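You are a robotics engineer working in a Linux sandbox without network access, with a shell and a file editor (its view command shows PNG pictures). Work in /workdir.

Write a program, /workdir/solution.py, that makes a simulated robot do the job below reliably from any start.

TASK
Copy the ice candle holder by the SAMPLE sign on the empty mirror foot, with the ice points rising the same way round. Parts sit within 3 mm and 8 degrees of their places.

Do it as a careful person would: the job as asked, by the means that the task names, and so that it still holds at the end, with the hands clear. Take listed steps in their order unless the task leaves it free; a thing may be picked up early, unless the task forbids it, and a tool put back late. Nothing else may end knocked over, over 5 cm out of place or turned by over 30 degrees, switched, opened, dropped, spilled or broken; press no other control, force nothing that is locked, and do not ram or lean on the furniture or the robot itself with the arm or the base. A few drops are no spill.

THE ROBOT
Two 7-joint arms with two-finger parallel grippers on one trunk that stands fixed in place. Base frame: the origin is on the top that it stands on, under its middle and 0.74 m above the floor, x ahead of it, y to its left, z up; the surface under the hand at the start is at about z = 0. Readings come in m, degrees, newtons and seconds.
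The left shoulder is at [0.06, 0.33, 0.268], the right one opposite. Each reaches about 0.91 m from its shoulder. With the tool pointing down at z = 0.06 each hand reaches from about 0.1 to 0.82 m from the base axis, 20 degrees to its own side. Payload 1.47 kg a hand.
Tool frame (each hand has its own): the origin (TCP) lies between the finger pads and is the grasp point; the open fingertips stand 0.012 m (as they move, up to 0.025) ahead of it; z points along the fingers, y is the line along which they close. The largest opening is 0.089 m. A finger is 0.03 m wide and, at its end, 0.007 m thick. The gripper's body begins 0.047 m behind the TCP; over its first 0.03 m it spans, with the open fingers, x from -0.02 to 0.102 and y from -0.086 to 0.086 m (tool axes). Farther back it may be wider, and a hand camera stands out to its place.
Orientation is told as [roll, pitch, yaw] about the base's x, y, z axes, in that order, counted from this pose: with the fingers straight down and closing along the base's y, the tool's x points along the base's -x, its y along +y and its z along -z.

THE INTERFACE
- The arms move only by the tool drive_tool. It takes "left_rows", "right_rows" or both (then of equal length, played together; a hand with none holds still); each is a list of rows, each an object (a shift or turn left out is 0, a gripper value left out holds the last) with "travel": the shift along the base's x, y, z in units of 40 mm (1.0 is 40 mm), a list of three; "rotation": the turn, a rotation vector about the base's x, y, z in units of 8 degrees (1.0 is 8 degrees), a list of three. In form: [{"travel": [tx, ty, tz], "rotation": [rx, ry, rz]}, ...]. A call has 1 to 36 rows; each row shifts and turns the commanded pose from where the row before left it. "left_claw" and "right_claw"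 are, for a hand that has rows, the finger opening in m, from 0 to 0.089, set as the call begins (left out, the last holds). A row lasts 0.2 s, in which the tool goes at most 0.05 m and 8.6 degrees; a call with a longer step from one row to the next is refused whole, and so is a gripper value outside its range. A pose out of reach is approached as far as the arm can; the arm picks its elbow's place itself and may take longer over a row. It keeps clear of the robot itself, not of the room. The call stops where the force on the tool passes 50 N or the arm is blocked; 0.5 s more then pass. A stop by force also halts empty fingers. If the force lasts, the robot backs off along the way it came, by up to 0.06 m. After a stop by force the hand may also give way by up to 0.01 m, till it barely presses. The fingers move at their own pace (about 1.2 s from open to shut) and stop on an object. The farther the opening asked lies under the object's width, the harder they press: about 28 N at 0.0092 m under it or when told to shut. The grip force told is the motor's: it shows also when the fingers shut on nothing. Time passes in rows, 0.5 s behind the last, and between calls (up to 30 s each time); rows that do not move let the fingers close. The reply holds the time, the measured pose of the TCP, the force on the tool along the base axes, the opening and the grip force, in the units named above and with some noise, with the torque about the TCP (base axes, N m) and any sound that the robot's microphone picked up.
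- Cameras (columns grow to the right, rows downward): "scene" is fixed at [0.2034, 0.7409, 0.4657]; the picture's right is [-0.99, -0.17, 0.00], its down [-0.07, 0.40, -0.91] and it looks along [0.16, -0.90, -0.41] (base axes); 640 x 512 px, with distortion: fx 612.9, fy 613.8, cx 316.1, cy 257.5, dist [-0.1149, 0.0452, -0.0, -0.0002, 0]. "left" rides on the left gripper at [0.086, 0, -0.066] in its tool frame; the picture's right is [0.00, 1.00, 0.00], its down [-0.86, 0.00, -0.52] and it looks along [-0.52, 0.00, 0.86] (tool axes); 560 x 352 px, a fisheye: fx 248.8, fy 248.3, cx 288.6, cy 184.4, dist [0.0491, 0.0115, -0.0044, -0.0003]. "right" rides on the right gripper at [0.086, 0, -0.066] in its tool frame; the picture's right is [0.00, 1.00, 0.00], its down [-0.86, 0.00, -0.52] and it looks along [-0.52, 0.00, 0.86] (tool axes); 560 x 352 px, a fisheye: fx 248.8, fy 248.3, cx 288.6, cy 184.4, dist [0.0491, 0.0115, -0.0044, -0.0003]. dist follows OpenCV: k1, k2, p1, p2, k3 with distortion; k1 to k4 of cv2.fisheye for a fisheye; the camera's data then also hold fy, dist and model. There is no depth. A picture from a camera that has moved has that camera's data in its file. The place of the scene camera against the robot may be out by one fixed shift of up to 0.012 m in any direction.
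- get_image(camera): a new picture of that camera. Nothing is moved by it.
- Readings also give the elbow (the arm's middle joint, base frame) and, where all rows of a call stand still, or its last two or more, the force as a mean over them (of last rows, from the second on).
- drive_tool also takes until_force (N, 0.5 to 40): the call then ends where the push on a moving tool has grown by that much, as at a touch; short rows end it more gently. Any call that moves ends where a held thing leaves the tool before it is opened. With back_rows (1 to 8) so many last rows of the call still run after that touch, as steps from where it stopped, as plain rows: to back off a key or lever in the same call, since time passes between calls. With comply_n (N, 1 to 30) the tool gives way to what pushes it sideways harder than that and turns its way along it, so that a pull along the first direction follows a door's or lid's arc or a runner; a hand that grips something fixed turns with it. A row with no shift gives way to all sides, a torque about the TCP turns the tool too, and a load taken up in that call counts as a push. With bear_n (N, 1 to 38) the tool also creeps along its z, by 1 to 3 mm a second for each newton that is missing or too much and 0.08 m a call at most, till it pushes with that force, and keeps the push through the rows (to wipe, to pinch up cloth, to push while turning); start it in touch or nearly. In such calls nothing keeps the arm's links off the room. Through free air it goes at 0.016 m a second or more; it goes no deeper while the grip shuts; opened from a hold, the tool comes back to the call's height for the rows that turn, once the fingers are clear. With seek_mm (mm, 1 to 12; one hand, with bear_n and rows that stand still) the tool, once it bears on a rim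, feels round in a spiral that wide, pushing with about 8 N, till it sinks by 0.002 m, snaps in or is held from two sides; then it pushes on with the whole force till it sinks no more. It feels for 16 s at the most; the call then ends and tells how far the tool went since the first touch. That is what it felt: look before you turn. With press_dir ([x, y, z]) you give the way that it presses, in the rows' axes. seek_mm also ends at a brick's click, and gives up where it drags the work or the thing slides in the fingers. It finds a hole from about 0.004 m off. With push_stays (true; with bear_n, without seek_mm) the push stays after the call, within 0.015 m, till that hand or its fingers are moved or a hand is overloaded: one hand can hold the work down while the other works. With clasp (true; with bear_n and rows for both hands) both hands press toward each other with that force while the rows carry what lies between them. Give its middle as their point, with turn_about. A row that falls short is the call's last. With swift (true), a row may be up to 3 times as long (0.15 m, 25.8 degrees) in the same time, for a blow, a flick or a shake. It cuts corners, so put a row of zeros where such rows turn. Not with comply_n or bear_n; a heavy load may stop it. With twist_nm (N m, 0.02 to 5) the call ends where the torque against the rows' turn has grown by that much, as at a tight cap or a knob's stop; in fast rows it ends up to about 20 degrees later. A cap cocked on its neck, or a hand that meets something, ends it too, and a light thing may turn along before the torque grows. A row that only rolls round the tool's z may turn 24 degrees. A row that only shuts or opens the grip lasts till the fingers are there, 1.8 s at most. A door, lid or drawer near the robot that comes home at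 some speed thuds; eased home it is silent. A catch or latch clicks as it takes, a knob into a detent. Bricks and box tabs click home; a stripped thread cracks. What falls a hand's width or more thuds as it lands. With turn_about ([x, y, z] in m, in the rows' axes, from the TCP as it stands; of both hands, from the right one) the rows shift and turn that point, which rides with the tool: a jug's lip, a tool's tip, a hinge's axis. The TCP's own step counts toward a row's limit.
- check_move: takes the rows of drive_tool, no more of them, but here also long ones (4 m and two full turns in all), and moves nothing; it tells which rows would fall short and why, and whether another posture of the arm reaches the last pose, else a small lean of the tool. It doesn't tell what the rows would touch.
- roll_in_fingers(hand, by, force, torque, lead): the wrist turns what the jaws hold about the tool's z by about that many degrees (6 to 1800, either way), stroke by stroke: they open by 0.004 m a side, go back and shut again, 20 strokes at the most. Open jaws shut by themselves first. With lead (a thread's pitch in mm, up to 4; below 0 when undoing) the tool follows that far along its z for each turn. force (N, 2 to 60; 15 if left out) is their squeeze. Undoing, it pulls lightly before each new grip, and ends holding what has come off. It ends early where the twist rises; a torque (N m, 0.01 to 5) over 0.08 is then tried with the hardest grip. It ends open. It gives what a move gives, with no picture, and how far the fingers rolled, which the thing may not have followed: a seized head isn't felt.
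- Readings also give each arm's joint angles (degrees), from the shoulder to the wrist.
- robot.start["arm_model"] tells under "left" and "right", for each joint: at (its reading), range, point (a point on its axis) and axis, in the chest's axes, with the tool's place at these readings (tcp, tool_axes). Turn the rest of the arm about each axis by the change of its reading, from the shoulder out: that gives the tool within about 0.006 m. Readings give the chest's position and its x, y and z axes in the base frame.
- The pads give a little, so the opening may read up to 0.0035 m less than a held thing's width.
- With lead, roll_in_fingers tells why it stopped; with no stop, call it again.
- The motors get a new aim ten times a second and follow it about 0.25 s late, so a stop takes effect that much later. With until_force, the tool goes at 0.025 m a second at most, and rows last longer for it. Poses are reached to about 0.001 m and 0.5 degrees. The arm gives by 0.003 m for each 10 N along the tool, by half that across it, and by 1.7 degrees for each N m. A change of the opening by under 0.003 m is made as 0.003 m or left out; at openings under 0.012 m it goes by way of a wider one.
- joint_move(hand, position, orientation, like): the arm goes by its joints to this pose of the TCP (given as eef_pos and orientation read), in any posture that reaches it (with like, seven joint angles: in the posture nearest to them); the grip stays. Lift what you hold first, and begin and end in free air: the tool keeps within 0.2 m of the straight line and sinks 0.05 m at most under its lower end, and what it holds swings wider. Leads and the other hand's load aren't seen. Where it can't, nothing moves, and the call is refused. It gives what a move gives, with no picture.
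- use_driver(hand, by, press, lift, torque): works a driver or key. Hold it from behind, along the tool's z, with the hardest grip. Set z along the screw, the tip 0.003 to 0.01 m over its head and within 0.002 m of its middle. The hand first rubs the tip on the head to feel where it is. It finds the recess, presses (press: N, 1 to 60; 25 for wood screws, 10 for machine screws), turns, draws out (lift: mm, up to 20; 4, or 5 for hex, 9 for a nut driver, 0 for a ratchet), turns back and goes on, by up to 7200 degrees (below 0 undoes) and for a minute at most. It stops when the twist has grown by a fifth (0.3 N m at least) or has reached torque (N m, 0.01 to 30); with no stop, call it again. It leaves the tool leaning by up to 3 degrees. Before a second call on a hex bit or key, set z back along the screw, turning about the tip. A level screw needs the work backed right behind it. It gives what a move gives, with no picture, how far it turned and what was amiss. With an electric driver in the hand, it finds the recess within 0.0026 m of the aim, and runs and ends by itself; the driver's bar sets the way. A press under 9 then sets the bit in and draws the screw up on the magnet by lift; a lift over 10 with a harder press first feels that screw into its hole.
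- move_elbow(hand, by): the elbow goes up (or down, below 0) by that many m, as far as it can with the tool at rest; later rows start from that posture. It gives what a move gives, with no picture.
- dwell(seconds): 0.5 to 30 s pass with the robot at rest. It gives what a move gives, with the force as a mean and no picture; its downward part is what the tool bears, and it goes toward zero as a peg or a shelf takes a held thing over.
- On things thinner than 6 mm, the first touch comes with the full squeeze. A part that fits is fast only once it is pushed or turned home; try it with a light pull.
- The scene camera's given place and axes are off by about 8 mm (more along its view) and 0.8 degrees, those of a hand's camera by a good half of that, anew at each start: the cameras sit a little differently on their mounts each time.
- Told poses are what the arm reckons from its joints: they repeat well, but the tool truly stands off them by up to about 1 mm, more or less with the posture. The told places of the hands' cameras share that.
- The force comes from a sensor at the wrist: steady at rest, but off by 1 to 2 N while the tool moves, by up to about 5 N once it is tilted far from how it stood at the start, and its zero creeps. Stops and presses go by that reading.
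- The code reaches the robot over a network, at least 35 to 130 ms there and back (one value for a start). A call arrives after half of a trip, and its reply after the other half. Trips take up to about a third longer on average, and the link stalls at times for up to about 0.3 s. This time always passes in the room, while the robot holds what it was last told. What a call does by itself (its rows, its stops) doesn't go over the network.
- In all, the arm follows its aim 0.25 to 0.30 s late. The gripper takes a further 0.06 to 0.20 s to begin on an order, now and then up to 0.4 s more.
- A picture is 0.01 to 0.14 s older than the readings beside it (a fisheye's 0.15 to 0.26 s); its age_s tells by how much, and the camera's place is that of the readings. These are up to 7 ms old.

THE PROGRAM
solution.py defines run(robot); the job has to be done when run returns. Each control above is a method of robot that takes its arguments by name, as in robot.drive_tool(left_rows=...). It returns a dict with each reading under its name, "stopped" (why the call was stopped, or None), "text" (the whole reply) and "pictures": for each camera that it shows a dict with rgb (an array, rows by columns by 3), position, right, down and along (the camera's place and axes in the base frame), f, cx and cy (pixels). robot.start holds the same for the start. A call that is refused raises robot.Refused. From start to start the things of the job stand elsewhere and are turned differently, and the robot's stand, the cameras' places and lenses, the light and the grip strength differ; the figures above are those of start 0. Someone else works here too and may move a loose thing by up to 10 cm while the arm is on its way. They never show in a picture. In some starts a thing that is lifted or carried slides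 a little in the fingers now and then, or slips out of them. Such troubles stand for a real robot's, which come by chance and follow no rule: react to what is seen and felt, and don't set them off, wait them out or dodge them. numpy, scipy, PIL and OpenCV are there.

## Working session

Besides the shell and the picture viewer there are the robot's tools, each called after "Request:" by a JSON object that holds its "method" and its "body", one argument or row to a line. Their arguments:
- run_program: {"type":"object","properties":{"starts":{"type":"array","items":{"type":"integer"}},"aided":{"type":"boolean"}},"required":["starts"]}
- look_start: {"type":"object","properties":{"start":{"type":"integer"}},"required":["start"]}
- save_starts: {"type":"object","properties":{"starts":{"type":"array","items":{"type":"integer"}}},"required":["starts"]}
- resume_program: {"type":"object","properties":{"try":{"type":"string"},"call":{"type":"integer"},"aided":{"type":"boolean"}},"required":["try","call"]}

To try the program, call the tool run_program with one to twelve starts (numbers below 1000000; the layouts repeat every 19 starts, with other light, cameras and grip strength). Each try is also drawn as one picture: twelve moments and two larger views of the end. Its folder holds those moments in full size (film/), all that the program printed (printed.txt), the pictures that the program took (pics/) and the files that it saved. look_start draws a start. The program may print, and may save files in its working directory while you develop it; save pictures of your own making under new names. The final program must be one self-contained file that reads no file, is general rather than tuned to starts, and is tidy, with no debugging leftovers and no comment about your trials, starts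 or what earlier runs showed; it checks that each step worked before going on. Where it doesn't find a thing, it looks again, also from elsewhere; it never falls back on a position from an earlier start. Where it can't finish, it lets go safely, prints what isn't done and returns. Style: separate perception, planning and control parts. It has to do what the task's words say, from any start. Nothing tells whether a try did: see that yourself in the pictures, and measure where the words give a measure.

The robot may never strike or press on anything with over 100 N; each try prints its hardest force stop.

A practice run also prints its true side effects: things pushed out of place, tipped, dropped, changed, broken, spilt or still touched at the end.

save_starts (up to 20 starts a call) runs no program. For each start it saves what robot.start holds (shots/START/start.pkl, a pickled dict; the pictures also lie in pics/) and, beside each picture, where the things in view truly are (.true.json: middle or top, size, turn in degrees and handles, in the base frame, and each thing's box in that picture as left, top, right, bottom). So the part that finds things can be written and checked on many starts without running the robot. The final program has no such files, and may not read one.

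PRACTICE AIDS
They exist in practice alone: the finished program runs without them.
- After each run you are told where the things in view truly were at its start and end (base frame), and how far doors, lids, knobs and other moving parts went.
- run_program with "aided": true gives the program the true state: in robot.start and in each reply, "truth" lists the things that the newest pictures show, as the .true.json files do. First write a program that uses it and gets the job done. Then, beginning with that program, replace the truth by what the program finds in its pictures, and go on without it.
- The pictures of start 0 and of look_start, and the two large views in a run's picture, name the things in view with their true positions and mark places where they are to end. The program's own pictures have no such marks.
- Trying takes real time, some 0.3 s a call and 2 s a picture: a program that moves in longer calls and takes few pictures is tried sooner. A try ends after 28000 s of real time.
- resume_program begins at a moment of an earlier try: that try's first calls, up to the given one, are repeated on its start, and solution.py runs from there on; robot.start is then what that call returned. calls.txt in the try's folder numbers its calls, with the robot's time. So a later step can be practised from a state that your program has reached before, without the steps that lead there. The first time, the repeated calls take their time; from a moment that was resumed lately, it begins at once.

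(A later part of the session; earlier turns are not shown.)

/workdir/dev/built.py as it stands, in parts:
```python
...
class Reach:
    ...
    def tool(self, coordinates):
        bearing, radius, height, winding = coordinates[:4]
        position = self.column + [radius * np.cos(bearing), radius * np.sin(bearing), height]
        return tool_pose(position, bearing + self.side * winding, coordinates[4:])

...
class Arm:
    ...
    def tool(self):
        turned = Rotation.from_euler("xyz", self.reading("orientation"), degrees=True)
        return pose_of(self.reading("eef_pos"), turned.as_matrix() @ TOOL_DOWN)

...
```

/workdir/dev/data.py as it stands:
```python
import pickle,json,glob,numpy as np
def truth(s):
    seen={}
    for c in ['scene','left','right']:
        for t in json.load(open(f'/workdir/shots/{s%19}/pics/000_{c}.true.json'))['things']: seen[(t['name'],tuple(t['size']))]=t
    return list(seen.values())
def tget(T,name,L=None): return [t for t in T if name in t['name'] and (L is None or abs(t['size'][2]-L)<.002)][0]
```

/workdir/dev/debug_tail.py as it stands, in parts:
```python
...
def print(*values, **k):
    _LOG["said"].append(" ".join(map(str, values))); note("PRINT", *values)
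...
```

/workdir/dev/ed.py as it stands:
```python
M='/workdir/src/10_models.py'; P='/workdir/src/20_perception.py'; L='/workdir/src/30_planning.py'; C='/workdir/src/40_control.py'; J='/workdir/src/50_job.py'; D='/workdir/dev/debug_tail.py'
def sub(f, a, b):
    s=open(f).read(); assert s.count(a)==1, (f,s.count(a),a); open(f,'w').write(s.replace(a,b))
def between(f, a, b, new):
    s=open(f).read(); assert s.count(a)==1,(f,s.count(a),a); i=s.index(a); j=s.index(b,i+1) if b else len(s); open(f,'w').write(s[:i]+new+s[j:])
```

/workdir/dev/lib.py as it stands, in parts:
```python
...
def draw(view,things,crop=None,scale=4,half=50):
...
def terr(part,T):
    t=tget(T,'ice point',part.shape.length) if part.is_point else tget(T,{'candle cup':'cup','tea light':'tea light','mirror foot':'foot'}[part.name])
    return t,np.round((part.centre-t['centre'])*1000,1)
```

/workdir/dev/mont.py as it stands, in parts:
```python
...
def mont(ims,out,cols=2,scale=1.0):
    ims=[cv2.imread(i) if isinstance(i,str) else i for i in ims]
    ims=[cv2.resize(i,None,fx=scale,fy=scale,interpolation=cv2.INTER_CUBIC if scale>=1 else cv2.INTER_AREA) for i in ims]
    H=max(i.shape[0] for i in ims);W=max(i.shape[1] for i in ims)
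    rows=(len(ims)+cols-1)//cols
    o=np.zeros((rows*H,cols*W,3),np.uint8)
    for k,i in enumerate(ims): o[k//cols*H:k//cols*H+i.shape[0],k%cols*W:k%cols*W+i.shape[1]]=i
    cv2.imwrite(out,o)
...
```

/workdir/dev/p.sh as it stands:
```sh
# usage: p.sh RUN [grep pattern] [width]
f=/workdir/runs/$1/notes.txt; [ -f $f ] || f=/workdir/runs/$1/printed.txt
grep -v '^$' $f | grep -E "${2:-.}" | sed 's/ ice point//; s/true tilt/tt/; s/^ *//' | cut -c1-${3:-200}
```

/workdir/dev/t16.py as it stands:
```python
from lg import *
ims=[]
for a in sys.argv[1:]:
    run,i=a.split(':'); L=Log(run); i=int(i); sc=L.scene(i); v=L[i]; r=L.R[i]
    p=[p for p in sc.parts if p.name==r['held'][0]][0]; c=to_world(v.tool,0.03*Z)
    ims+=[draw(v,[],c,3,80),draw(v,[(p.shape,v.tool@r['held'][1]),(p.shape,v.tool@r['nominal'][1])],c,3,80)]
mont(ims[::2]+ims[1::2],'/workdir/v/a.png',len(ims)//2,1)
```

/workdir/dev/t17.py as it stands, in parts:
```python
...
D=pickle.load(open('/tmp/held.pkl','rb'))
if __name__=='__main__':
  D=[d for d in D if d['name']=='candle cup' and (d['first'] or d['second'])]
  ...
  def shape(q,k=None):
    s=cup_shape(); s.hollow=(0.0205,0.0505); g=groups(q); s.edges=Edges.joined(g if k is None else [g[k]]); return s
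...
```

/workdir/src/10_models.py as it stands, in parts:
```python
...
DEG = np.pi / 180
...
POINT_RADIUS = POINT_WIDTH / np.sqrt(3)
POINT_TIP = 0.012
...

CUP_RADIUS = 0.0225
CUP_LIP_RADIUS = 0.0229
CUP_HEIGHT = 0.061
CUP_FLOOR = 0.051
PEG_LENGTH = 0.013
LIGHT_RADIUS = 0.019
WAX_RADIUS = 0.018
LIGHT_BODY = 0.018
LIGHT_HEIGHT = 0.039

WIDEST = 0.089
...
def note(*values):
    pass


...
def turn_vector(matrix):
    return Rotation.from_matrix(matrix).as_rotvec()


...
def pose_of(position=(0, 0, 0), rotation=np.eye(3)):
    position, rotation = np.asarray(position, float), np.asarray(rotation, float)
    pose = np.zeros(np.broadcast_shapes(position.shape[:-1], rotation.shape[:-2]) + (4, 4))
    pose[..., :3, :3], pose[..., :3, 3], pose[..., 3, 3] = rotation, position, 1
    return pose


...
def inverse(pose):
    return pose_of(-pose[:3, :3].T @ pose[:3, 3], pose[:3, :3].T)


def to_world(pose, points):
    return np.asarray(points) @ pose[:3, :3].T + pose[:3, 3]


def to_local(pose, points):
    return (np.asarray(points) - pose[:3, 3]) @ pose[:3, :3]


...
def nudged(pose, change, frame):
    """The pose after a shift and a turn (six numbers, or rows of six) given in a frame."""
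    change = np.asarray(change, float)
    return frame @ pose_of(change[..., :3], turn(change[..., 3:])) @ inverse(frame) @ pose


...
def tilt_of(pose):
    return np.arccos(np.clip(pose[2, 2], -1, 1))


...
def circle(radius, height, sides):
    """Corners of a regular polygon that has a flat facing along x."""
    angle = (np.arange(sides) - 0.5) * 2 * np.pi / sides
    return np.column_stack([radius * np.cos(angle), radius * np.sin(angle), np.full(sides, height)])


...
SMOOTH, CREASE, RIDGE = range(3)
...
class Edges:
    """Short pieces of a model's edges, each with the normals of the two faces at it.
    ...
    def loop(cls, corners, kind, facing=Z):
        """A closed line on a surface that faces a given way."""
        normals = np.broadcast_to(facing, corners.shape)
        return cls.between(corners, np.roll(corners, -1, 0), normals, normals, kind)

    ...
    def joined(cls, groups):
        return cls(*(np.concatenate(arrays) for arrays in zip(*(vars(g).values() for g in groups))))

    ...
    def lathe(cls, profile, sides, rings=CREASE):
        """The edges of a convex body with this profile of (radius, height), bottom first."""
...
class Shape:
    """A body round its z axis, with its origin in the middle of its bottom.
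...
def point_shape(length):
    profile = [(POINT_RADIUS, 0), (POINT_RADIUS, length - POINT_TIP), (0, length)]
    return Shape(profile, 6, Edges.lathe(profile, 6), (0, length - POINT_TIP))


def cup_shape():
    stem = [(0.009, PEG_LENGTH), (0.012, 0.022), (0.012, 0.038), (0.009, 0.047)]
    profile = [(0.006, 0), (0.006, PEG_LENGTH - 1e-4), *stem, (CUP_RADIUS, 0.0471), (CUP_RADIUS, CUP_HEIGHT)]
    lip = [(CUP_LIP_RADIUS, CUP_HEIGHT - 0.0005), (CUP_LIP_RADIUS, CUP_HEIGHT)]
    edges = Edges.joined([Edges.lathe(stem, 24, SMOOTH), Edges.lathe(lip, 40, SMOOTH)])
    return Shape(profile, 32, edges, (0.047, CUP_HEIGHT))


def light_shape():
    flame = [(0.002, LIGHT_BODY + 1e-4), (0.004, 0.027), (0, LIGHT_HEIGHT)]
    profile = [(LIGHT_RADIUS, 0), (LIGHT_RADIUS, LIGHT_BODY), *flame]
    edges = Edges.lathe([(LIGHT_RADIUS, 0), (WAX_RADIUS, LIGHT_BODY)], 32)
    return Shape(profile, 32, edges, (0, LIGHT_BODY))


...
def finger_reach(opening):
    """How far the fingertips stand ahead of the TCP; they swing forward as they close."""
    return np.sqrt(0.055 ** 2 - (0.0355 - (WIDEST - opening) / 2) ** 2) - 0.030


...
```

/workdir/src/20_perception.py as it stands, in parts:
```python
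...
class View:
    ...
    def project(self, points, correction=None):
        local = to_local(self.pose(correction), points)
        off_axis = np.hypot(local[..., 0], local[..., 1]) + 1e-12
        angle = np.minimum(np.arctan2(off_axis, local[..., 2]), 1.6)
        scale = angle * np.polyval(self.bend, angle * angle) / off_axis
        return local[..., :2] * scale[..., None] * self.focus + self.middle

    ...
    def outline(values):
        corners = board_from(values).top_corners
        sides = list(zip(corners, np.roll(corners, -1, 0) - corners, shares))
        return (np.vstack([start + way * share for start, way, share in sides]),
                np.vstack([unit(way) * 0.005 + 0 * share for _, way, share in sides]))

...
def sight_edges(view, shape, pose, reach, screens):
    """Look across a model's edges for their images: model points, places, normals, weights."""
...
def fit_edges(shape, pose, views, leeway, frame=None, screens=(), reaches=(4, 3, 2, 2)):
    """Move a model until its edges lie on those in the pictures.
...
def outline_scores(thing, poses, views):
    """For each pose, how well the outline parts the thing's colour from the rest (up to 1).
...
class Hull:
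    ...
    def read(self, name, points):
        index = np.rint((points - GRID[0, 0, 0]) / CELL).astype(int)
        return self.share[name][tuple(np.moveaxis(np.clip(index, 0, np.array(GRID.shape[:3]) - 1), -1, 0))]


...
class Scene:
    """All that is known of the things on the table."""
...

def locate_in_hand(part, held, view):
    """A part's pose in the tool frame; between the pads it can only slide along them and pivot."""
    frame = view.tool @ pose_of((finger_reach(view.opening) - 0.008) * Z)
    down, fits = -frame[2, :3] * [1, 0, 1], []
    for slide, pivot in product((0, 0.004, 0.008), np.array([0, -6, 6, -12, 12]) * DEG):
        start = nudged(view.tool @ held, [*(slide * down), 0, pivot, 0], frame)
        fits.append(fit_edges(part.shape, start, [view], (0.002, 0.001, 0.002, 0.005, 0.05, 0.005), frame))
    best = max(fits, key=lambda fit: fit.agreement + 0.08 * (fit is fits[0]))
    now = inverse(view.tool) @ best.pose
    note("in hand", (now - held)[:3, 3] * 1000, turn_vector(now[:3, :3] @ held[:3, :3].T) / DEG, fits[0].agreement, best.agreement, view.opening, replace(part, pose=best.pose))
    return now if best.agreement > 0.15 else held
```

```bash
cd /workdir/dev; cat > /tmp/e.py <<'EOF'
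from ed import *
between(M,"def cup_shape():","def light_shape",'''def cup_shape():
    """A glass stem on a peg under a metal bowl, whose wall mirrors its surroundings and gives no outline."""
    stem = [(0.010, PEG_LENGTH), (0.0132, 0.0225), (0.0132, 0.038), (0.009, BOWL_BOTTOM - 1e-4)]
    profile = [(0.006, 0), (0.006, PEG_LENGTH - 1e-4), *stem, (BOWL_RADIUS, BOWL_BOTTOM), (BOWL_RADIUS, CUP_HEIGHT)]
    lip = [(BOWL_RADIUS, CUP_HEIGHT - 0.0005), (BOWL_RADIUS, CUP_HEIGHT)]
    edges = Edges.joined([Edges.lathe(stem, 24, SMOOTH), Edges.lathe(lip, 40, SMOOTH),
                          Edges.loop(circle((BOWL_RADIUS + BOWL_BORE) / 2, CUP_HEIGHT, 40), RIDGE),
                          Edges.loop(circle(BOWL_BORE, BOWL_FLOOR, 40), CREASE),
                          Edges.loop(circle(BOWL_RADIUS, BOWL_BOTTOM, 40), CREASE, circle(1, 0, 40))])
    return Shape(profile, 32, edges, (BOWL_BOTTOM, CUP_HEIGHT), (BOWL_BORE, BOWL_FLOOR))


''')
sub(M,'''CUP_RADIUS = 0.0225
CUP_LIP_RADIUS = 0.0229
CUP_HEIGHT = 0.061
CUP_FLOOR = 0.051
PEG_LENGTH = 0.013
''','''CUP_HEIGHT = 0.061
PEG_LENGTH = 0.013
BOWL_RADIUS = 0.0228
BOWL_BORE = 0.0205
BOWL_BOTTOM = 0.0476
BOWL_FLOOR = 0.0505

''')
s=open(P).read().replace("CUP_FLOOR","BOWL_FLOOR"); open(P,'w').write(s)
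EOF
python3 -c "exec(open('/tmp/e.py').read())"
cat > t18.py <<'EOF'
from t17 import *
from multiprocessing import Pool
parts={p.name:p for p in Scene(COLS).parts}
def one(k):
    d=D[k]; p=parts[d['name']]; v=d['view']; out=[]
    import built; built.note=lambda *a: out.append(a)
    now=locate_in_hand(p,d['nominal'],v); t,_=terr(replace(p,pose=v.tool@now),d['truth'])
    e=(to_world(now,p.shape.centre)-to_local(v.tool,np.array(t['centre'])))*1000
    return d['run'][4:],d['i'],p.name[:9],e,tilt_of(v.tool@now)/DEG,t['tilt'],out[-1][3],out[-1][4],out[-1][1],out[-1][2][1]
if __name__=='__main__':
  with Pool(2) as P: R=P.map(one,[k for k,d in enumerate(D) if sys.argv[1] in d['name']])
  for r in R:
    if len(sys.argv)>2 or np.abs(r[3]).max()>2.5 or abs(r[4]-r[5])>2: print('%s %d %s err %s tilt %.1f true %d agree %.2f %.2f change %s %.1f'%r)
  E=np.array([r[3] for r in R]); print(len(R),np.median(E,0),E.std(0))
EOF
export OMP_NUM_THREADS=1; python3 t18.py cup all; python3 t18.py light;  python3 t18.py clear;  python3 t18.py teal
```

```text
start10 53 candle cu err [-1.74  0.09 -1.5 ] tilt 0.9 true 1 agree 0.64 0.64 change [-0.14  0.2  -0.66] 0.8
start10 54 candle cu err [-2.31  0.7  -0.6 ] tilt 2.9 true 3 agree 0.57 0.57 change [-0.83  0.29 -0.2 ] 0.5
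start10 55 candle cu err [ 0.1   0.39 -1.54] tilt 10.5 true 13 agree 0.59 0.59 change [-1.33  0.35 -1.45] -2.4
start10 56 candle cu err [ 3.65  0.33 -2.32] tilt 10.1 true 12 agree 0.36 0.36 change [-0.16  0.62 -2.73] -0.3
start11 36 candle cu err [-0.31  0.76 -1.11] tilt 0.2 true 1 agree 0.66 0.66 change [ 0.06 -0.   -0.24] 0.1
start11 37 candle cu err [-0.78  0.49 -0.46] tilt 0.8 true 1 agree 0.64 0.64 change [ 0.17  0.13 -0.33] 0.2
start11 38 candle cu err [ 0.94 -0.17 -2.06] tilt 13.8 true 10 agree 0.53 0.53 change [ 0.88  0.6  -1.7 ] 0.6
start11 39 candle cu err [ 0.33  0.26 -0.9 ] tilt 8.5 true 7 agree 0.29 0.49 change [-7.76  0.63 -2.07] -8.2
start12 146 candle cu err [-0.9   0.25 -0.93] tilt 0.4 true 1 agree 0.68 0.68 change [-0.21  0.25 -0.27] -0.0
start12 147 candle cu err [-0.14 -0.26 -1.25] tilt 1.3 true 1 agree 0.69 0.69 change [-0.23  0.27 -0.33] -0.1
start13 36 candle cu err [-0.83  0.31 -0.77] tilt 0.2 true 0 agree 0.66 0.66 change [-0.19 -0.12 -0.03] 0.1
start13 37 candle cu err [-0.38  0.26 -0.92] tilt 0.6 true 1 agree 0.65 0.65 change [ 0.   -0.03 -0.2 ] 0.2
start14 46 candle cu err [-0.82  0.66 -1.65] tilt 0.0 true 0 agree 0.69 0.69 change [-0.79  0.49 -1.4 ] 0.0
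start14 47 candle cu err [-0.73  0.64 -1.26] tilt 3.3 true 3 agree 0.60 0.60 change [-1.04  0.47 -1.1 ] -0.0
start14 48 candle cu err [-2.8  -0.49 -1.64] tilt 0.2 true 8 agree 0.31 0.47 change [-9.66  0.43 -1.75] -10.9
start15 86 candle cu err [ 1.59 -1.05  0.11] tilt 0.4 true 2 agree 0.67 0.67 change [-0.78  0.13 -0.18] 0.1
start15 87 candle cu err [ 1.01 -0.12 -0.15] tilt 14.4 true 14 agree 0.54 0.54 change [-0.19 -0.06 -0.18] 0.7
start15 88 candle cu err [ 2.2   0.27 -1.64] tilt 15.3 true 12 agree 0.54 0.54 change [ 2.21  0.07 -1.66] 2.1
start16 36 candle cu err [-0.62  0.79 -1.45] tilt 0.1 true 0 agree 0.64 0.64 change [ 0.73  0.73 -0.48] -0.1
start16 37 candle cu err [-0.72  0.39 -0.71] tilt 1.7 true 2 agree 0.64 0.64 change [ 0.72  0.78 -0.5 ] -0.2
start17 36 candle cu err [-0.08  0.94 -0.93] tilt 0.7 true 0 agree 0.65 0.65 change [ 1.49  0.61 -0.35] 0.4
start17 37 candle cu err [-0.65  1.84 -1.27] tilt 1.4 true 2 agree 0.65 0.65 change [ 1.37  0.77 -0.42] 0.3
22 [-0.5   0.32 -1.18] [1.4  0.56 0.57]
16 [-1.32  0.41 -0.25] [1.01 0.54 0.63]
start11 49 90 mm cle err [3.27 0.31 4.38] tilt 7.3 true 1 agree 0.27 0.40 change [7.96 0.1  2.76] 6.3
start12 16 42 mm cle err [-2.38  0.59  1.07] tilt 84.7 true 88 agree 0.22 0.59 change [-2.03  0.67  3.53] -5.5
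start12 17 42 mm cle err [-2.08  0.73  1.23] tilt 90.1 true 93 agree 0.28 0.62 change [-1.92  0.73  3.53] -5.6
start12 26 42 mm cle err [-2.22  0.25 -0.24] tilt 2.9 true 0 agree 0.44 0.53 change [-0.87  0.77  0.13] 2.6
start12 126 66 mm cle err [1.38 0.44 2.01] tilt 79.9 true 92 agree 0.25 0.33 change [ 3.3   0.18 10.15] -10.2
start12 136 66 mm cle err [-1.45  1.05 -3.58] tilt 8.6 true 3 agree 0.10 0.24 change [-5.82  0.79  5.28] -8.9
start12 137 66 mm cle err [-0.5   0.23 -5.97] tilt 12.4 true 6 agree 0.28 0.37 change [2.75 0.81 3.34] 3.7
start16 16 42 mm cle err [-1.12  0.71  0.  ] tilt 5.0 true 0 agree 0.21 0.31 change [ 1.52  0.46 -0.39] 5.1
start16 49 90 mm cle err [-3.4   0.88 -2.65] tilt 16.8 true 5 agree 0.22 0.31 change [-13.06   0.83   0.94] -11.5
68 [-0.44  0.4  -1.23] [1.06 0.61 1.26]
start10 48 78 mm tea err [ 2.57  0.11 -0.95] tilt 5.6 true 1 agree 0.39 0.50 change [-5.19  0.06  8.46] -5.6
start10 49 78 mm tea err [ 1.81 -0.51 -4.37] tilt 3.8 true 6 agree 0.34 0.61 change [-3.05  0.05  5.21] -1.7
start10 71 102 mm te err [ 0.24  0.45 31.65] tilt 1.0 true 1 agree 0.31 0.31 change [-1.13  0.52  0.01] -0.5
start10 72 102 mm te err [ 4.83  0.04 37.47] tilt 8.1 true 1 agree 0.30 0.38 change [11.17  0.59 -0.78] 7.8
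start10 73 102 mm te err [ 0.2   0.25 37.49] tilt 11.4 true 12 agree 0.26 0.26 change [-0.73  0.51 -0.08] -0.3
start10 167 102 mm te err [-0.15  0.35 30.5 ] tilt 1.1 true 1 agree 0.37 0.37 change [-1.02  0.51 -0.27] -0.5
start10 168 102 mm te err [ 0.33 -0.53 36.85] tilt 0.6 true 0 agree 0.40 0.40 change [ 0.55  0.53 -1.18] 0.6
start10 169 102 mm te err [-0.63  0.63 37.03] tilt 1.1 true 1 agree 0.32 0.32 change [-1.56  0.41 -0.44] -0.6
start14 26 54 mm tea err [ 1.18 -0.87 -4.6 ] tilt 0.4 true 0 agree 0.46 0.46 change [-0.22  0.1  -0.07] -0.4
start14 27 54 mm tea err [ 0.55 -1.4  -4.39] tilt 0.3 true 0 agree 0.47 0.47 change [0.03 0.11 0.1 ] -0.1
start14 63 102 mm te err [-0.59  0.27 -2.62] tilt 0.3 true 0 agree 0.70 0.70 change [-0.62  0.52 -1.81] 0.2
start15 103 102 mm te err [  0.41   0.11 -13.07] tilt 0.7 true 1 agree 0.52 0.52 change [-0.1  -1.26 -0.36] -0.2
61 [-0.1   0.27 -1.13] [ 1.1   0.44 11.12]
```

```bash
cd /workdir/dev; sed -i 's/c=to_world(v.tool,0.03\*Z)/c=to_world(v.tool,0.03*Z)/; s/c,3,80)/c,2,80)/g' t16.py; python3 t16.py 009_start11:49 009_start16:49 009_start12:136 009_start10:71 009_start16:16; sh p.sh 009_start10 "" 190 | awk '/plan 102/{f=1} f' | head -9; sh p.sh 009_start10 "" 190 | grep -B8 "slipped"; sh p.sh 009_start15 "" 190 | grep -B6 "slipped"
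```

```text
481 v67 plan 102 mm teal seat 996 right seat cost 1.01 open 0.038 len 0.022 pick [297.2 -109.1 105.1] yaw -63 lean [-0.00 0.00] place [320.2 -8.2 112.0] yaw -60 lean [0.00 -0.00]
487 v68 close 0.9514 0.6313 102 mm te at [297.9 -109.4 63.1] tilt 0.0 | err [-0.07 0.58 0.11] tt 0 yawerr 0 up [-0.00 0.00 1.00]
490 v69 close 0.8748 0.6412 102 mm te at [298.0 -109.4 63.2] tilt 0.0 | err [0.03 0.65 0.18] tt 0 yawerr 1 up [-0.00 0.00 1.00]
498 v69 grip 0.02 0.02 [-0.23 -0.35 0.03] [0.10 0.20 0.20]
502 v70 in hand [-0.46 0.34 -1.1] [0.09 -0.05 0.02] 0.6863 0.6863 0.02 102 mm te at [320.7 -8.0 189.3] tilt 0.2 | err [-0.33 0.04 1.3] tt 0 yawerr 1
502 v70 foot [0.68 0.37 -0.17] 0.5628 0.5082
504 v70 short [3.4 3.8 14.0] [-0.60 -0.90 22.2] clock: 504.4
left_eef_pos: [0.421, 0.4475, 0.3306]
left_orientation: [0.1, -0.1, -162.1]
170 v28 foot [-0.26 0.46 -0.04] -0.3495 0.8283
174 v28 plan 78 mm teal seat 1024 left seat cost 1.35 open 0.038 len 0.022 pick [187.3 113.7 69.2] yaw 90 lean [0.00 0.00] place [403.9 -8.2 87.8] yaw 60 lean [-0.00 -0.00]
178 v29 close 0.81 0.666 78 mm tea at [187.5 113.4 39.2] tilt 0.0 | err [-0.47 0.45 0.23] tt 0 yawerr -0 up [-0.00 -0.00 1.00]
181 v30 close 0.9086 0.6943 78 mm tea at [187.6 113.6 39.3] tilt 0.0 | err [-0.37 0.60 0.25] tt 0 yawerr -0 up [-0.00 -0.00 1.00]
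189 v30 grip 0.02 0.02 [0.17 0.30 0.16] [0.40 -0.10 0.30]
194 v31 in hand [0.01 0.89 5.6] [-0.13 -0.46 0.01] 0.5972 0.7237 0.02 78 mm tea at [403.4 -8.4 170.4] tilt 0.3 | err [-0.60 0.64 2.4] tt 0 yawerr 0
194 v31 foot [-0.18 0.12 -0.13] -0.00813 0.9101
196 v31 stopped stopped in row 5 (left hand): the held thing left the tool; the commanded pose is now the measured one [0.40 0.10 0.10] [-0.02 0.06 0.00]
196 v31 TROUBLE the 78 mm teal slipped out of the fingers
Setback: the 78 mm teal slipped out of the fingers.
--
left_wrist_torque: [0.05, -0.09, -0
1234 v169 stopped  [-1.2 -0.30 -0.30] [0.00 -0.15 0.00]
1234 v169 down [-1.9 2.7 17.6]
1236 v169 TROUBLE the 102 mm teal does not go into its seat
1236 v169 aside right stand cost 1.09 open 0.038 len 0.023 pick [319.6 -7.4 129.5] yaw -58 lean [-0.30 1.0] place [391.5 -220.1 99.8] yaw -60 lean [0.05 0.79]
1249 v169 down [-0.24 -0.78 -3.2]
Setback: the 102 mm teal does not go into its seat.
Not done. Not in place: 102 mm teal, candle cup.
real 1301 s, 171 pictures Setback: the 78 mm teal slipped out of the fingers. | Setback: the 102 mm teal ice point does not go into its seat. | Setback: neither hand can take the candle cup.
369 v62 elbow now [0.09 0.38 0.56] [74.3 -13.0 -53.6 151.7 57.4 64.0 -137.4] [0.50 -0.15 -0.17]
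369 v62 plan 78 mm teal seat 1044 left seat cost 1.06 open 0.038 len 0.022 pick [260.0 32.0 77.0] yaw 150 lean [0.00 0.00] place [417.8 -20.7 86.8] yaw 122 lean [-0.00 0.00]
373 v63 close 0.8309 0.6682 78 mm tea at [258.3 31.5 47.0] tilt 0.0 | err [0.26 -0.47 0.01] tt 0 yawerr 0 up [-0.00 0.00 1.00]
377 v64 close 0.8853 0.6494 78 mm tea at [258.2 31.4 47.1] tilt 0.0 | err [0.18 -0.65 0.13] tt 0 yawerr -0 up [-0.00 0.00 1.00]
384 v64 grip 0.0201 0.02 [-0.38 -0.25 -0.02] [0.00 0.00 0.10]
387 v64 stopped stopped in row 9 (left hand): the held thing left the tool; the commanded pose is now the measured one [0.10 -0.20 -0.20] [0.02 0.00 0.00]
387 v64 TROUBLE the 78 mm teal slipped out of the fingers
Setback: the 78 mm teal slipped out of the fingers.
--
886 v163 found tea light nowhere
886 v163 found mirror fo at [375.8 2.0 20.2] tilt 0.0 | err [0.76 0.04 0.22] tt 0
Setback: the tea light is not in sight.
895 v163 elbow right [-0.00 -0.41 0.55] [32.5 -26.6 -39.9 118.8 -16.9 82.6 16.0]
896 v163 elbow now [0.01 -0.33 0.56] [-11.2 -19.3 -5.6 119.6 -1.9 79.6 1.9] [0.27 0.04 -0.83]
Not done. Not in place: tea light.
real 757 s, 164 pictures Setback: the left arm was stopped on its way. | Setback: the left arm was stopped on its way. | Setback: the 78 mm teal slipped out of the fingers. | Setback: the ca
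```

View /workdir/v/a.png

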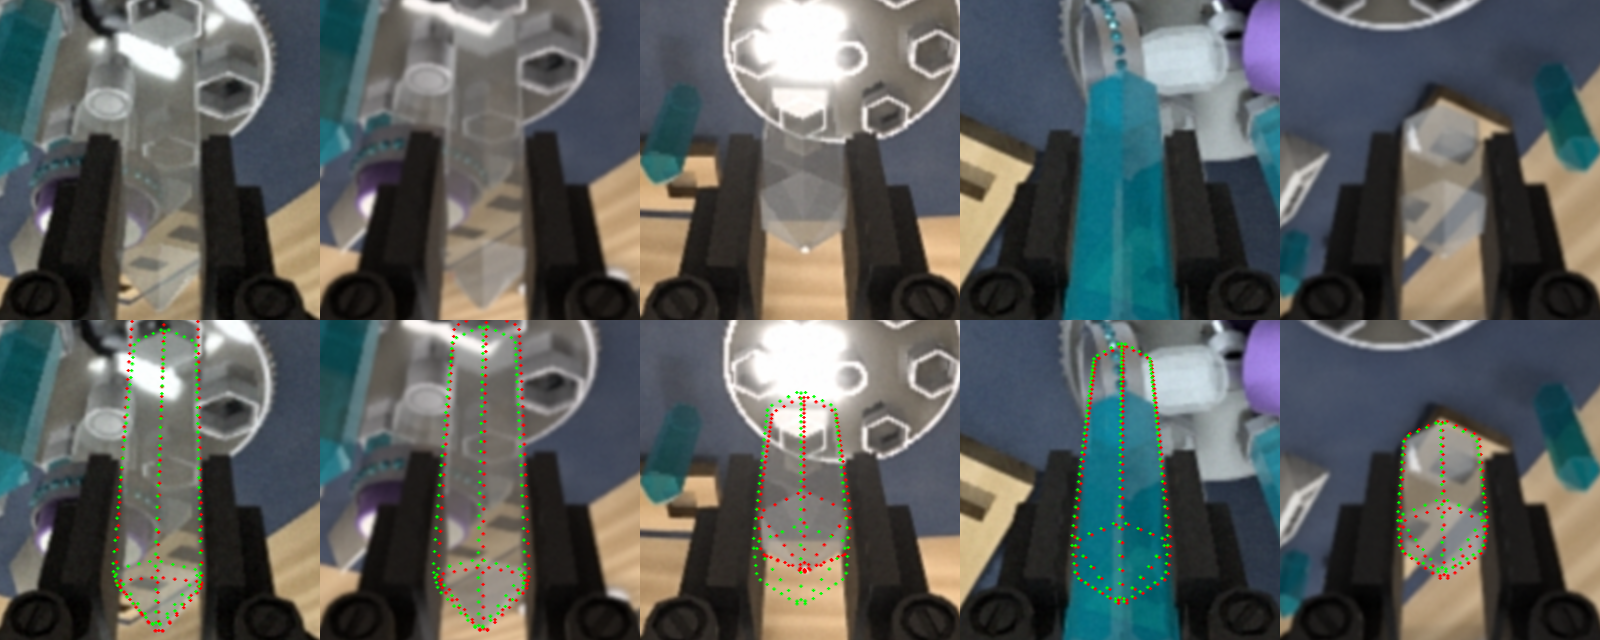

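```bash
cd /workdir/dev; cat > /tmp/e.py <<'EOF'
from ed import *
between(P,"def locate_in_hand(",None,'''def locate_in_hand(part, held, view, least=0.5):
    """A part's pose in the tool frame; between the pads it can only slide along them and pivot.

    The pose stays as it was unless the picture speaks for another with at least the given merit.
    """
    frame = view.tool @ pose_of((finger_reach(view.opening) - 0.008) * Z)
    down = -frame[2, :3] * [1, 0, 1]

    def rated(start, reaches):
        fit = fit_edges(part.shape, start, [view], (0.001, 0.001, 0.001, 0.005, 0.03, 0.005), frame, (), reaches)
        return fit.agreement + 0.6 * outline_scores(part, fit.pose[None], [view])[0], fit.pose

    changes = [[*(slide * down), 0, pivot, 0] for slide in np.arange(-0.003, 0.02, 0.003)
               for pivot in np.arange(-20, 21, 4) * DEG]
    rough = sorted((rated(start, (3,)) for start in nudged(view.tool @ held, changes, frame)), key=lambda each: -each[0])
    kept = rated(view.tool @ held, (3, 2, 2))
    merit, pose = max([kept] + [rated(start, (3, 2, 2)) for _, start in rough[:6]],
                      key=lambda each: each[0] + 0.12 * (each is kept))
    now = inverse(view.tool) @ pose
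    note("in hand", (now - held)[:3, 3] * 1000, turn_vector(now[:3, :3] @ held[:3, :3].T) / DEG, kept[0], merit, "taken" if merit > least else "LEFT", view.opening, replace(part, pose=pose))
    return now if merit > least else held


''')
EOF
python3 -c "exec(open('/tmp/e.py').read())"; export OMP_NUM_THREADS=1; time python3 t18.py cup; python3 t18.py light;  python3 t18.py teal | grep -v "start10 ...? 102" -E;  python3 t18.py clear all | sed 's/ mm cle//; s/start//; s/  */ /g' | awk '{print}' | cut -c1-110
```

```text
start10 55 candle cu err [-0.13  0.39 -1.33] tilt 10.4 true 13 agree 0.83 0.83 change [-1.6   0.36 -1.24] -2.4
start10 56 candle cu err [ 2.87  0.27 -4.36] tilt 2.7 true 12 agree 0.18 0.67 change [-4.86  0.52 -5.04] -7.7
start11 38 candle cu err [ 0.29 -0.27 -1.59] tilt 13.5 true 10 agree 0.67 0.67 change [ 0.08  0.5  -1.23] 0.3
start11 39 candle cu err [-3.17  0.01  0.39] tilt 2.4 true 7 agree 0.30 0.73 change [-14.43   0.39  -1.41] -14.3
start14 46 candle cu err [ 0.23  0.67 -2.48] tilt 2.9 true 0 agree 0.55 0.81 change [-1.27  0.52 -2.27] -2.9
start14 47 candle cu err [-0.13  0.63 -1.79] tilt 0.3 true 3 agree 0.40 0.71 change [-2.06  0.46 -1.68] -3.1
start14 48 candle cu err [-3.93 -0.38 -0.53] tilt 2.9 true 8 agree 0.30 0.71 change [-9.19  0.55 -0.38] -7.8
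start15 88 candle cu err [ 0.73  0.1  -0.83] tilt 9.2 true 12 agree 0.62 0.74 change [-2.49 -0.02 -0.9 ] -4.0
22 [-0.36  0.29 -0.92] [1.44 0.56 0.94]
16 [-0.85  0.47 -0.88] [1.04 0.55 0.79]
start10 48 78 mm tea err [ 3.05  0.22 -5.62] tilt 2.6 true 1 agree 0.49 0.93 change [-2.64  0.09  3.93] -2.5
start10 49 78 mm tea err [ 1.8  -0.48 -4.32] tilt 3.7 true 6 agree 0.49 1.00 change [-3.18 -0.04  5.26] -1.9
start11 32 78 mm tea err [ 0.9   0.42 -0.92] tilt 3.6 true 0 agree 0.46 0.75 change [ 2.29  0.65 -0.67] 3.5
start13 21 54 mm tea err [-1.92 -0.07 -1.77] tilt 2.3 true 0 agree 0.60 0.84 change [ 0.6   0.47 -1.8 ] 2.5
start14 26 54 mm tea err [ 1.24 -0.87 -4.66] tilt 0.3 true 0 agree 0.90 0.90 change [-0.14  0.11 -0.11] -0.3
start14 27 54 mm tea err [ 0.58 -1.41 -4.43] tilt 0.4 true 0 agree 0.88 0.88 change [0.06 0.1  0.07] -0.1
start14 62 102 mm te err [ 0.32 -0.15 -2.91] tilt 0.5 true 0 agree 0.91 1.19 change [-0.28  0.52 -3.05] -0.5
start14 63 102 mm te err [ 0.17  0.26 -3.47] tilt 0.8 true 0 agree 0.90 1.08 change [-0.29  0.58 -2.66] -0.3
61 [ 0.03  0.25 -1.01] [ 1.59  0.46 10.98]
10 16 42 err [-1.51 -0.24 -1.22] tilt 0.1 true 0 agree 0.67 0.67 change [ 0.02 0.21 -0.13] 0.1
10 17 42 err [-1.23 0.22 -1.17] tilt 0.1 true 0 agree 0.70 0.70 change [-0.06 0.26 -0.16] 0.0
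10 26 66 err [-1.03 -0.76 -1.75] tilt 0.5 true 0 agree 0.72 0.72 change [-0.56 0.24 -0.98] 0.2
10 27 66 err [-0.65 -0.54 -1.38] tilt 0.4 true 0 agree 0.68 0.68 change [-0.41 0.16 -0.93] 0.3
10 65 90 err [-0.98 0.81 0.27] tilt 0.1 true 1 agree 0.74 0.74 change [ 0.26 -0.06 -0.26] 0.2
10 66 90 err [-1.3 1.22 0.07] tilt 0.3 true 1 agree 0.50 0.50 change [-0.23 0.27 -0.32] -0.1
11 16 42 err [-0.92 -0.09 -0.63] tilt 2.0 true 0 agree 0.54 0.68 change [-0.38 0.18 -0.72] 2.1
11 17 42 err [ 0.14 -0.13 -1.15] tilt 0.3 true 0 agree 0.61 0.61 change [-0.61 0.22 -0.99] 0.2
11 26 66 err [-0.87 0.56 -1.62] tilt 0.1 true 0 agree 0.77 0.77 change [-0.69 0.09 -0.83] -0.0
11 27 66 err [-0.84 0.61 -1.27] tilt 0.5 true 0 agree 0.64 0.64 change [-0.27 0.1 -0.92] 0.4
11 48 90 err [-0.78 0.52 -2.07] tilt 1.1 true 1 agree 0.81 0.97 change [ 0.02 -0.04 -2.03] 1.1
11 49 90 err [ 2.7 0.58 -2.27] tilt 9.9 true 1 agree 0.39 0.61 change [ 9.21 0.25 -4.65] 8.8
11 50 90 err [-0.19 -0.11 -0.41] tilt 12.1 true 12 agree 0.31 0.31 change [-0.78 0.7 -0.3 ] -0.3
11 51 90 err [ 0.29 -0.01 -0.03] tilt 12.7 true 12 agree 0.30 0.30 change [-0.69 0.6 0.04] -0.4
11 69 90 err [-0.81 0.75 -1.46] tilt 89.8 true 90 agree 0.94 0.94 change [-0.33 0.1 -0.27] -0.2
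11 70 90 err [-0.55 0.36 -0.95] tilt 89.9 true 90 agree 0.86 0.86 change [-0.27 0.08 -0.22] -0.1
11 74 90 err [-0.05 0.16 -1.65] tilt 0.0 true 0 agree 0.43 0.43 change [-0.61 0.51 0.04] -0.4
11 75 90 err [-0.66 0.04 -1.91] tilt 0.2 true 1 agree 0.81 0.81 change [-0.54 0.48 -0.07] -0.4
11 79 90 err [ 0.57 0.02 -2.76] tilt 0.4 true 0 agree 0.72 0.93 change [ 0.32 -0.2 -2.41] -0.2
11 80 90 err [ 1.16 0.18 -2.21] tilt 0.2 true 0 agree 0.34 0.55 change [ 0.94 0.01 -2.48] 0.2
12 16 42 err [-1.14 0.77 -0.05] tilt 85.5 true 88 agree 0.75 1.12 change [-0.77 0.86 2.1 ] -4.7
12 17 42 err [-0.92 0.88 0.15] tilt 90.9 true 93 agree 0.85 1.19 change [-0.73 0.89 2.15] -4.8
12 21 42 err [-1.83 -0.28 0.19] tilt 0.2 true 1 agree 0.34 0.34 change [-0.17 0.28 -0.13] -0.2
12 22 42 err [-2.34 0.87 -0.48] tilt 0.1 true 1 agree 0.66 0.66 change [-0.14 0.45 -0.51] -0.3
12 26 42 err [-0.41 -0.52 -0.38] tilt 0.3 true 0 agree 0.46 0.46 change [-0.63 0.73 -0.8 ] 0.0
12 27 42 err [ 0.65 0.47 -1.73] tilt 3.0 true 3 agree 0.46 0.64 change [ 0.3 0.77 -2.21] -0.8
12 121 90 err [-0.28 0.58 -0.69] tilt 0.5 true 0 agree 1.09 1.09 change [ 0.12 0.07 -0.86] 0.6
12 122 90 err [ 0. 0.37 -2.17] tilt 0.7 true 0 agree 1.20 1.20 change [ 0.8 -0.01 0.66] 0.1
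12 126 66 err [-0.11 -0.15 -1.54] tilt 91.9 true 92 agree 0.59 0.59 change [-0.07 -0.37 -0.02] 1.8
12 127 66 err [ 0.42 0.1 -1.25] tilt 103.3 true 102 agree 0.75 0.93 change [-0.21 0.15 -0.79] 3.1
12 131 66 err [-0.23 -0.24 -1.51] tilt 0.2 true 1 agree 0.39 0.39 change [-0.51 0.81 -0.18] -0.5
12 132 66 err [ 0.25 0.37 -0.7 ] tilt 1.0 true 2 agree 0.43 0.43 change [-0.63 0.58 -0.1 ] -0.6
12 136 66 err [-0.73 0.29 -9.26] tilt 0.3 true 3 agree 0.08 0.49 change [-6.6 0.81 5.78] -9.2
12 137 66 err [-1.13 -0.57 -9.38] tilt 8.7 true 6 agree 0.16 0.43 change [ 8.57 0.02 -3.29] 11.3
12 156 90 err [-0.97 -0.16 -1.33] tilt 0.2 true 0 agree 0.98 0.98 change [-0.45 -0.12 -0.5 ] -0.1
12 157 90 err [-0.11 0.7 -0.44] tilt 0.1 true 0 agree 0.54 0.54 change [-0.21 0.23 -0.47] 0.0
13 16 42 err [-1.82 -0.24 -0.2 ] tilt 2.0 true 0 agree 0.52 0.69 change [-0.01 0.5 -0.39] 2.1
13 17 42 err [-1.78 -0.38 -0.84] tilt 0.4 true 1 agree 0.59 0.59 change [-0.17 0.28 -0.56] 0.3
13 26 66 err [ 0.63 0.15 -0.17] tilt 0.1 true 0 agree 0.48 0.48 change [-0.83 -0.22 -0.59] -0.6
13 27 66 err [ 0.64 -0.11 -0.63] tilt 0.4 true 0 agree 0.31 0.31 change [ 0.36 0.07 -0.78] 0.9
13 46 90 err [-0.94 -0.22 -1.46] tilt 0.1 true 1 agree 0.75 0.75 change [-0.24 -0.04 -0.86] 0.0
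13 47 90 err [-0.45 -0.57 -0.76] tilt 0.1 true 1 agree 0.47 0.47 change [-0.26 0.33 -0.51] -0.1
14 16 42 err [-1.03 1.2 -0.2 ] tilt 2.6 true 0 agree 0.54 0.67 change [ 0.04 0.26 -0.69] 2.6
14 17 42 err [0.43 0.59 0.54] tilt 14.6 true 1 agree 0.55 0.71 change [ 6.35 0.23 -0.95] 15.4
14 36 66 err [-0.6 -0.07 -1.39] tilt 2.0 true 0 agree 0.62 0.79 change [-0.08 0.14 -1. ] 1.8
14 37 66 err [ 0.59 -0.73 -2.8 ] tilt 0.8 true 1 agree 0.42 0.70 change [ 0.47 0.04 -2.66] -0.0
14 57 90 err [-0.02 0.87 -1.32] tilt 0.7 true 0 agree 0.72 0.72 change [ 0.23 0.04 -1.06] 0.7
14 58 90 err [-0.16 0.03 0.15] tilt 0.4 true 0 agree 0.35 0.35 change [-0.93 0.32 -0.33] -0.5
15 16 42 err [ 1.19 1.69 -0.28] tilt 0.1 true 0 agree 0.63 0.63 change [-0.39 0.45 -0.57] 0.1
15 17 42 err [ 0.64 1.53 -0.5 ] tilt 0.3 true 0 agree 0.72 0.72 change [-0.25 0.41 -0.65] 0.3
15 26 66 err [ 0.28 -0.6 -0.73] tilt 0.1 true 0 agree 0.70 0.70 change [-0.32 0.23 -0.45] 0.0
15 27 66 err [1.76 0.04 1.41] tilt 15.9 true 0 agree 0.63 0.76 change [10.44 0.39 0.58] 16.0
15 97 90 err [ 1.92 -1.71 -1.13] tilt 3.6 true 1 agree 0.57 0.76 change [ 3.82 -0.15 -2.15] 3.8
15 98 90 err [ 1.56 -1.61 -0.75] tilt 1.6 true 1 agree 0.49 0.61 change [ 1.85 -0.69 -2.41] 2.5
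16 16 42 err [ 0.26 0.9 -1.59] tilt 3.2 true 0 agree 0.27 0.57 change [ 2.23 0.67 -1.93] 3.3
16 17 42 err [1.18 0.2 0.42] tilt 14.0 true 5 agree 0.48 0.65 change [ 7.94 0.3 -0.78] 19.1
16 26 66 err [-0.82 0.22 -1.37] tilt 0.1 true 0 agree 0.67 0.67 change [-0.28 0.73 -0.86] 0.3
16 27 66 err [-0.69 0.79 -1.69] tilt 0.3 true 0 agree 0.61 0.61 change [-0.14 0.58 -0.83] 0.5
16 46 90 err [ 0.66 0.78 -1.78] tilt 0.5 true 1 agree 0.98 0.98 change [0.48 0.66 0.03] 0.2
16 47 90 err [ 0.58 0.73 -2.3 ] tilt 0.2 true 1 agree 0.52 0.52 change [-0.16 0.9 0.18] -0.2
16 48 90 err [ 0.03 0.89 -2.47] tilt 7.5 true 7 agree 0.54 0.54 change [0.06 0.62 0.03] -0.1
16 49 90 err [-3.03 1.1 -2.83] tilt 14.2 true 5 agree 0.38 0.53 change [-10.61 1.06 0.59] -8.8
17 16 42 err [ 0.38 0.64 -2.15] tilt 0.3 true 0 agree 0.48 0.64 change [ 0.74 0.93 -2.33] -0.3
17 17 42 err [-0.21 1.35 -1.71] tilt 1.6 true 0 agree 0.42 0.74 change [ 0.98 0.96 -2.05] 2.0
17 26 66 err [ 1.09 0.78 -2.29] tilt 2.6 true 0 agree 0.30 0.55 change [ 2.22 0.92 -2.08] 2.7
17 27 66 err [ 2.41 0.33 -3.09] tilt 18.2 true 0 agree 0.18 0.69 change [12.09 -0.03 -4.85] 18.5
17 46 90 err [ 0.27 0.58 -0.6 ] tilt 0.2 true 1 agree 0.65 0.65 change [ 0.43 0.12 -0.34] 0.4
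17 47 90 err [ 0.26 0.47 -0.34] tilt 0.3 true 1 agree 0.35 0.35 change [-0.56 0.22 -0.32] -0.3
68 [-0.18 0.26 -1.24] [1.05 0.64 1.66]
real	0m6.048s
user	0m8.374s
sys	0m1.315s
```

```bash
cd /workdir/dev; cat > t19.py <<'EOF'
from t17 import *
parts={p.name:p for p in Scene(COLS).parts}
ims=[]
for a in sys.argv[1:]:
    s,i=a.split(':'); d=[d for d in D if d['run'].endswith('start'+s) and d['i']==int(i)][0]; v=d['view']; p=parts[d['name']]
    c=to_world(v.tool@d['nominal'],p.shape.centre*1.15)
    ims+=[draw(v,[],c,3,80)[:,140:340],draw(v,[(p.shape,v.tool@locate_in_hand(p,d['nominal'],v,0)),(p.shape,v.tool@d['nominal'])],c,3,80)[:,140:340]]
mont(ims[::2]+ims[1::2],'/workdir/v/a.png',len(ims)//2,1)
EOF
python3 t19.py 14:26 14:17 15:27 17:26 16:46 12:121 15:97 13:16
```

```text
(no output)
```

View /workdir/v/a.png

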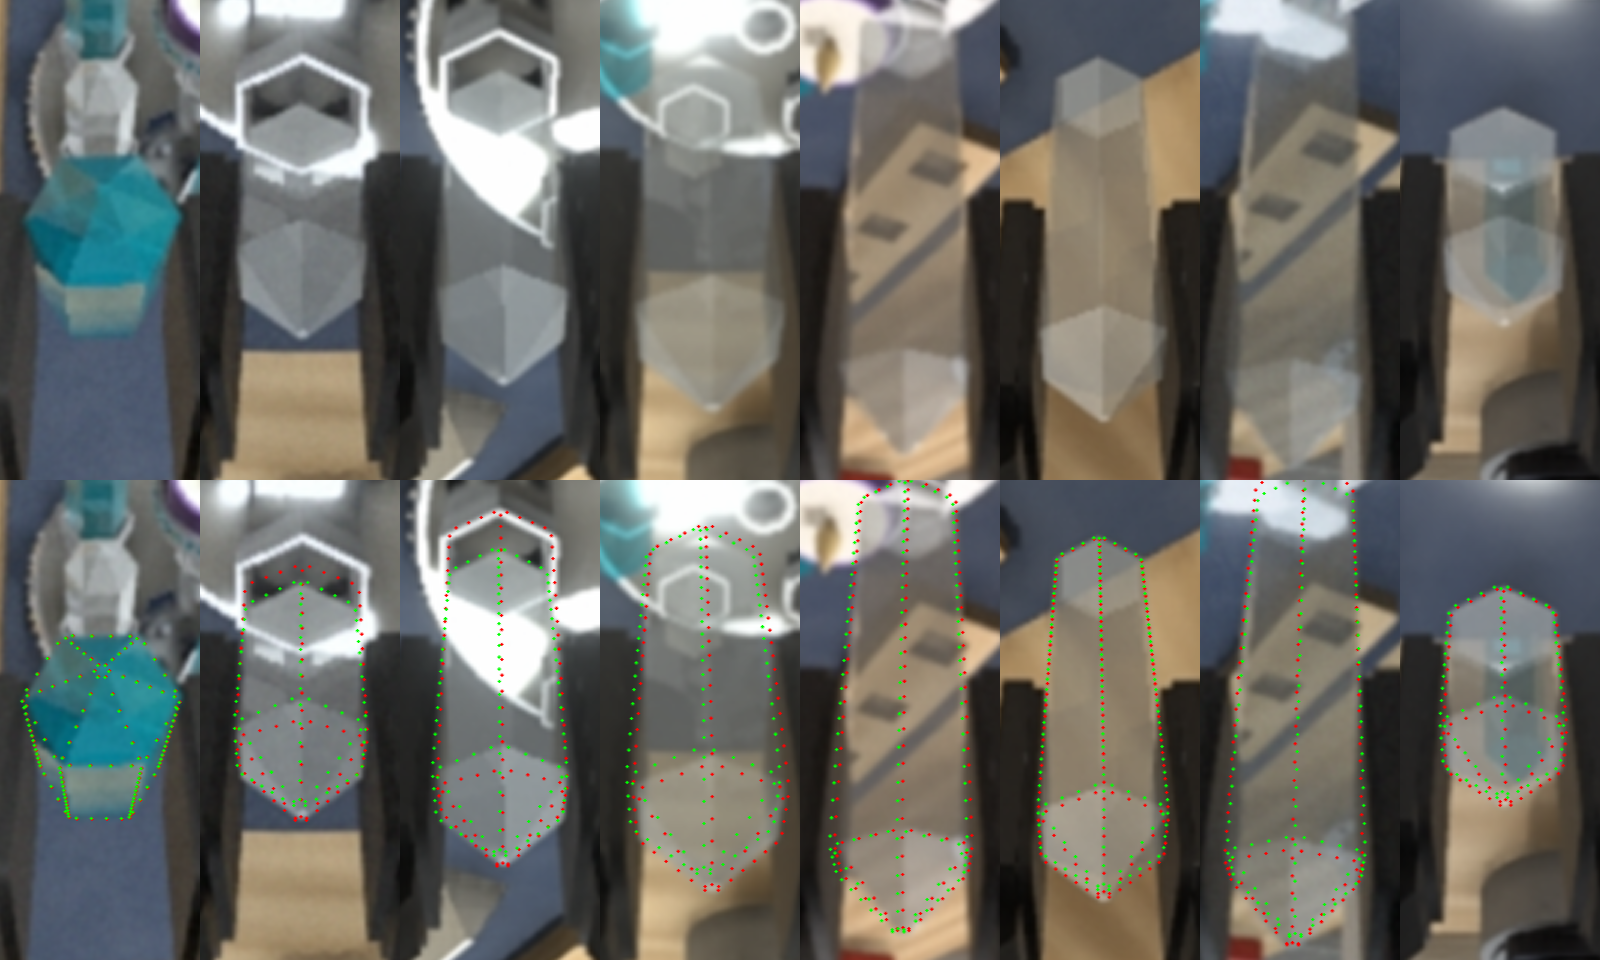

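```bash
cd /workdir/dev; cat > t20.py <<'EOF'
from t17 import *
parts={p.name:p for p in Scene(COLS).parts}
def still(d):
    p=parts[d['name']]; v=d['view']; t,_=terr(replace(p,pose=v.tool@d['nominal']),d['truth'])
    e=(to_world(d['nominal'],p.shape.centre)-to_local(v.tool,np.array(t['centre'])))*1000
    return np.abs(e).max()<2 and abs(tilt_of(v.tool@d['nominal'])/DEG-t['tilt'])<1.5 and (d['first'] or d['second'])
if __name__=='__main__':
 for col in ('clear','teal'):
  E=[d for d in D if col in d['name'] and still(d)]
  def warp(pts,L,q):
    dr,db,ds,dt=q; out=pts*[1+dr/POINT_RADIUS,1+dr/POINT_RADIUS,1]; out[:,2]+=np.interp(pts[:,2],[0,L-POINT_TIP,L],[db,ds,dt]); return out
  q=np.zeros(4); C=np.zeros((len(E),4))
  six=lambda c:[c[0],c[1],c[2],0,c[3],0]
  for it in range(4):
    obs=[]
    for d,c in zip(E,C):
        v=d['view']; L=parts[d['name']].shape.length; S=point_shape(L); m0=S.edges.middle.copy(); S.edges.middle=warp(m0,L,q); fr=v.tool@pose_of((finger_reach(v.opening)-.008)*Z)
        pts,found,n,w=sight_edges(v,S,nudged(v.tool@d['nominal'],six(c),fr),3,())
        obs.append((v,L,fr,d['nominal'],m0[cKDTree(S.edges.middle).query(pts)[1]],found,n,w))
    def err(x):
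        out=[x[:4]/0.002]
        for (v,L,fr,nom,m,found,n,w),c in zip(obs,x[4:].reshape(-1,4)):
            out+=[((v.project(to_world(nudged(v.tool@nom,six(c),fr),warp(m,L,x[:4])))-found)*n).sum(1)*np.sqrt(w),c/[.001,.001,.001,.01]]
        return np.concatenate(out)
    x=least_squares(err,np.r_[q,C.ravel()],x_scale=1e-3,loss='soft_l1',f_scale=.6,max_nfev=6).x; q=x[:4]; C=x[4:].reshape(-1,4)
  print(col,len(E),'dr base shoulder tip',q*1000,'pose mean',C.mean(0)*[1e3,1e3,1e3,57],'sd',C.std(0)*[1e3,1e3,1e3,57])
EOF
python3 t20.py; python3 -c "
from data import *
print([(t['name'],t['size']) for t in truth(0) if 'point' in t['name']][:2])"
```

```text
clear 55 dr base shoulder tip [0.14 1.07 0.48 1.79] pose mean [-0.02  0.3  -0.05  0.01] sd [0.33 0.33 0.38 0.24]
teal 38 dr base shoulder tip [-0.05  1.19  0.36  1.68] pose mean [-0.05  0.31 -0.05 -0.05] sd [0.34 0.23 0.38 0.23]
[('clear ice point', [0.02, 0.023, 0.042]), ('teal ice point', [0.02, 0.023, 0.054])]
```

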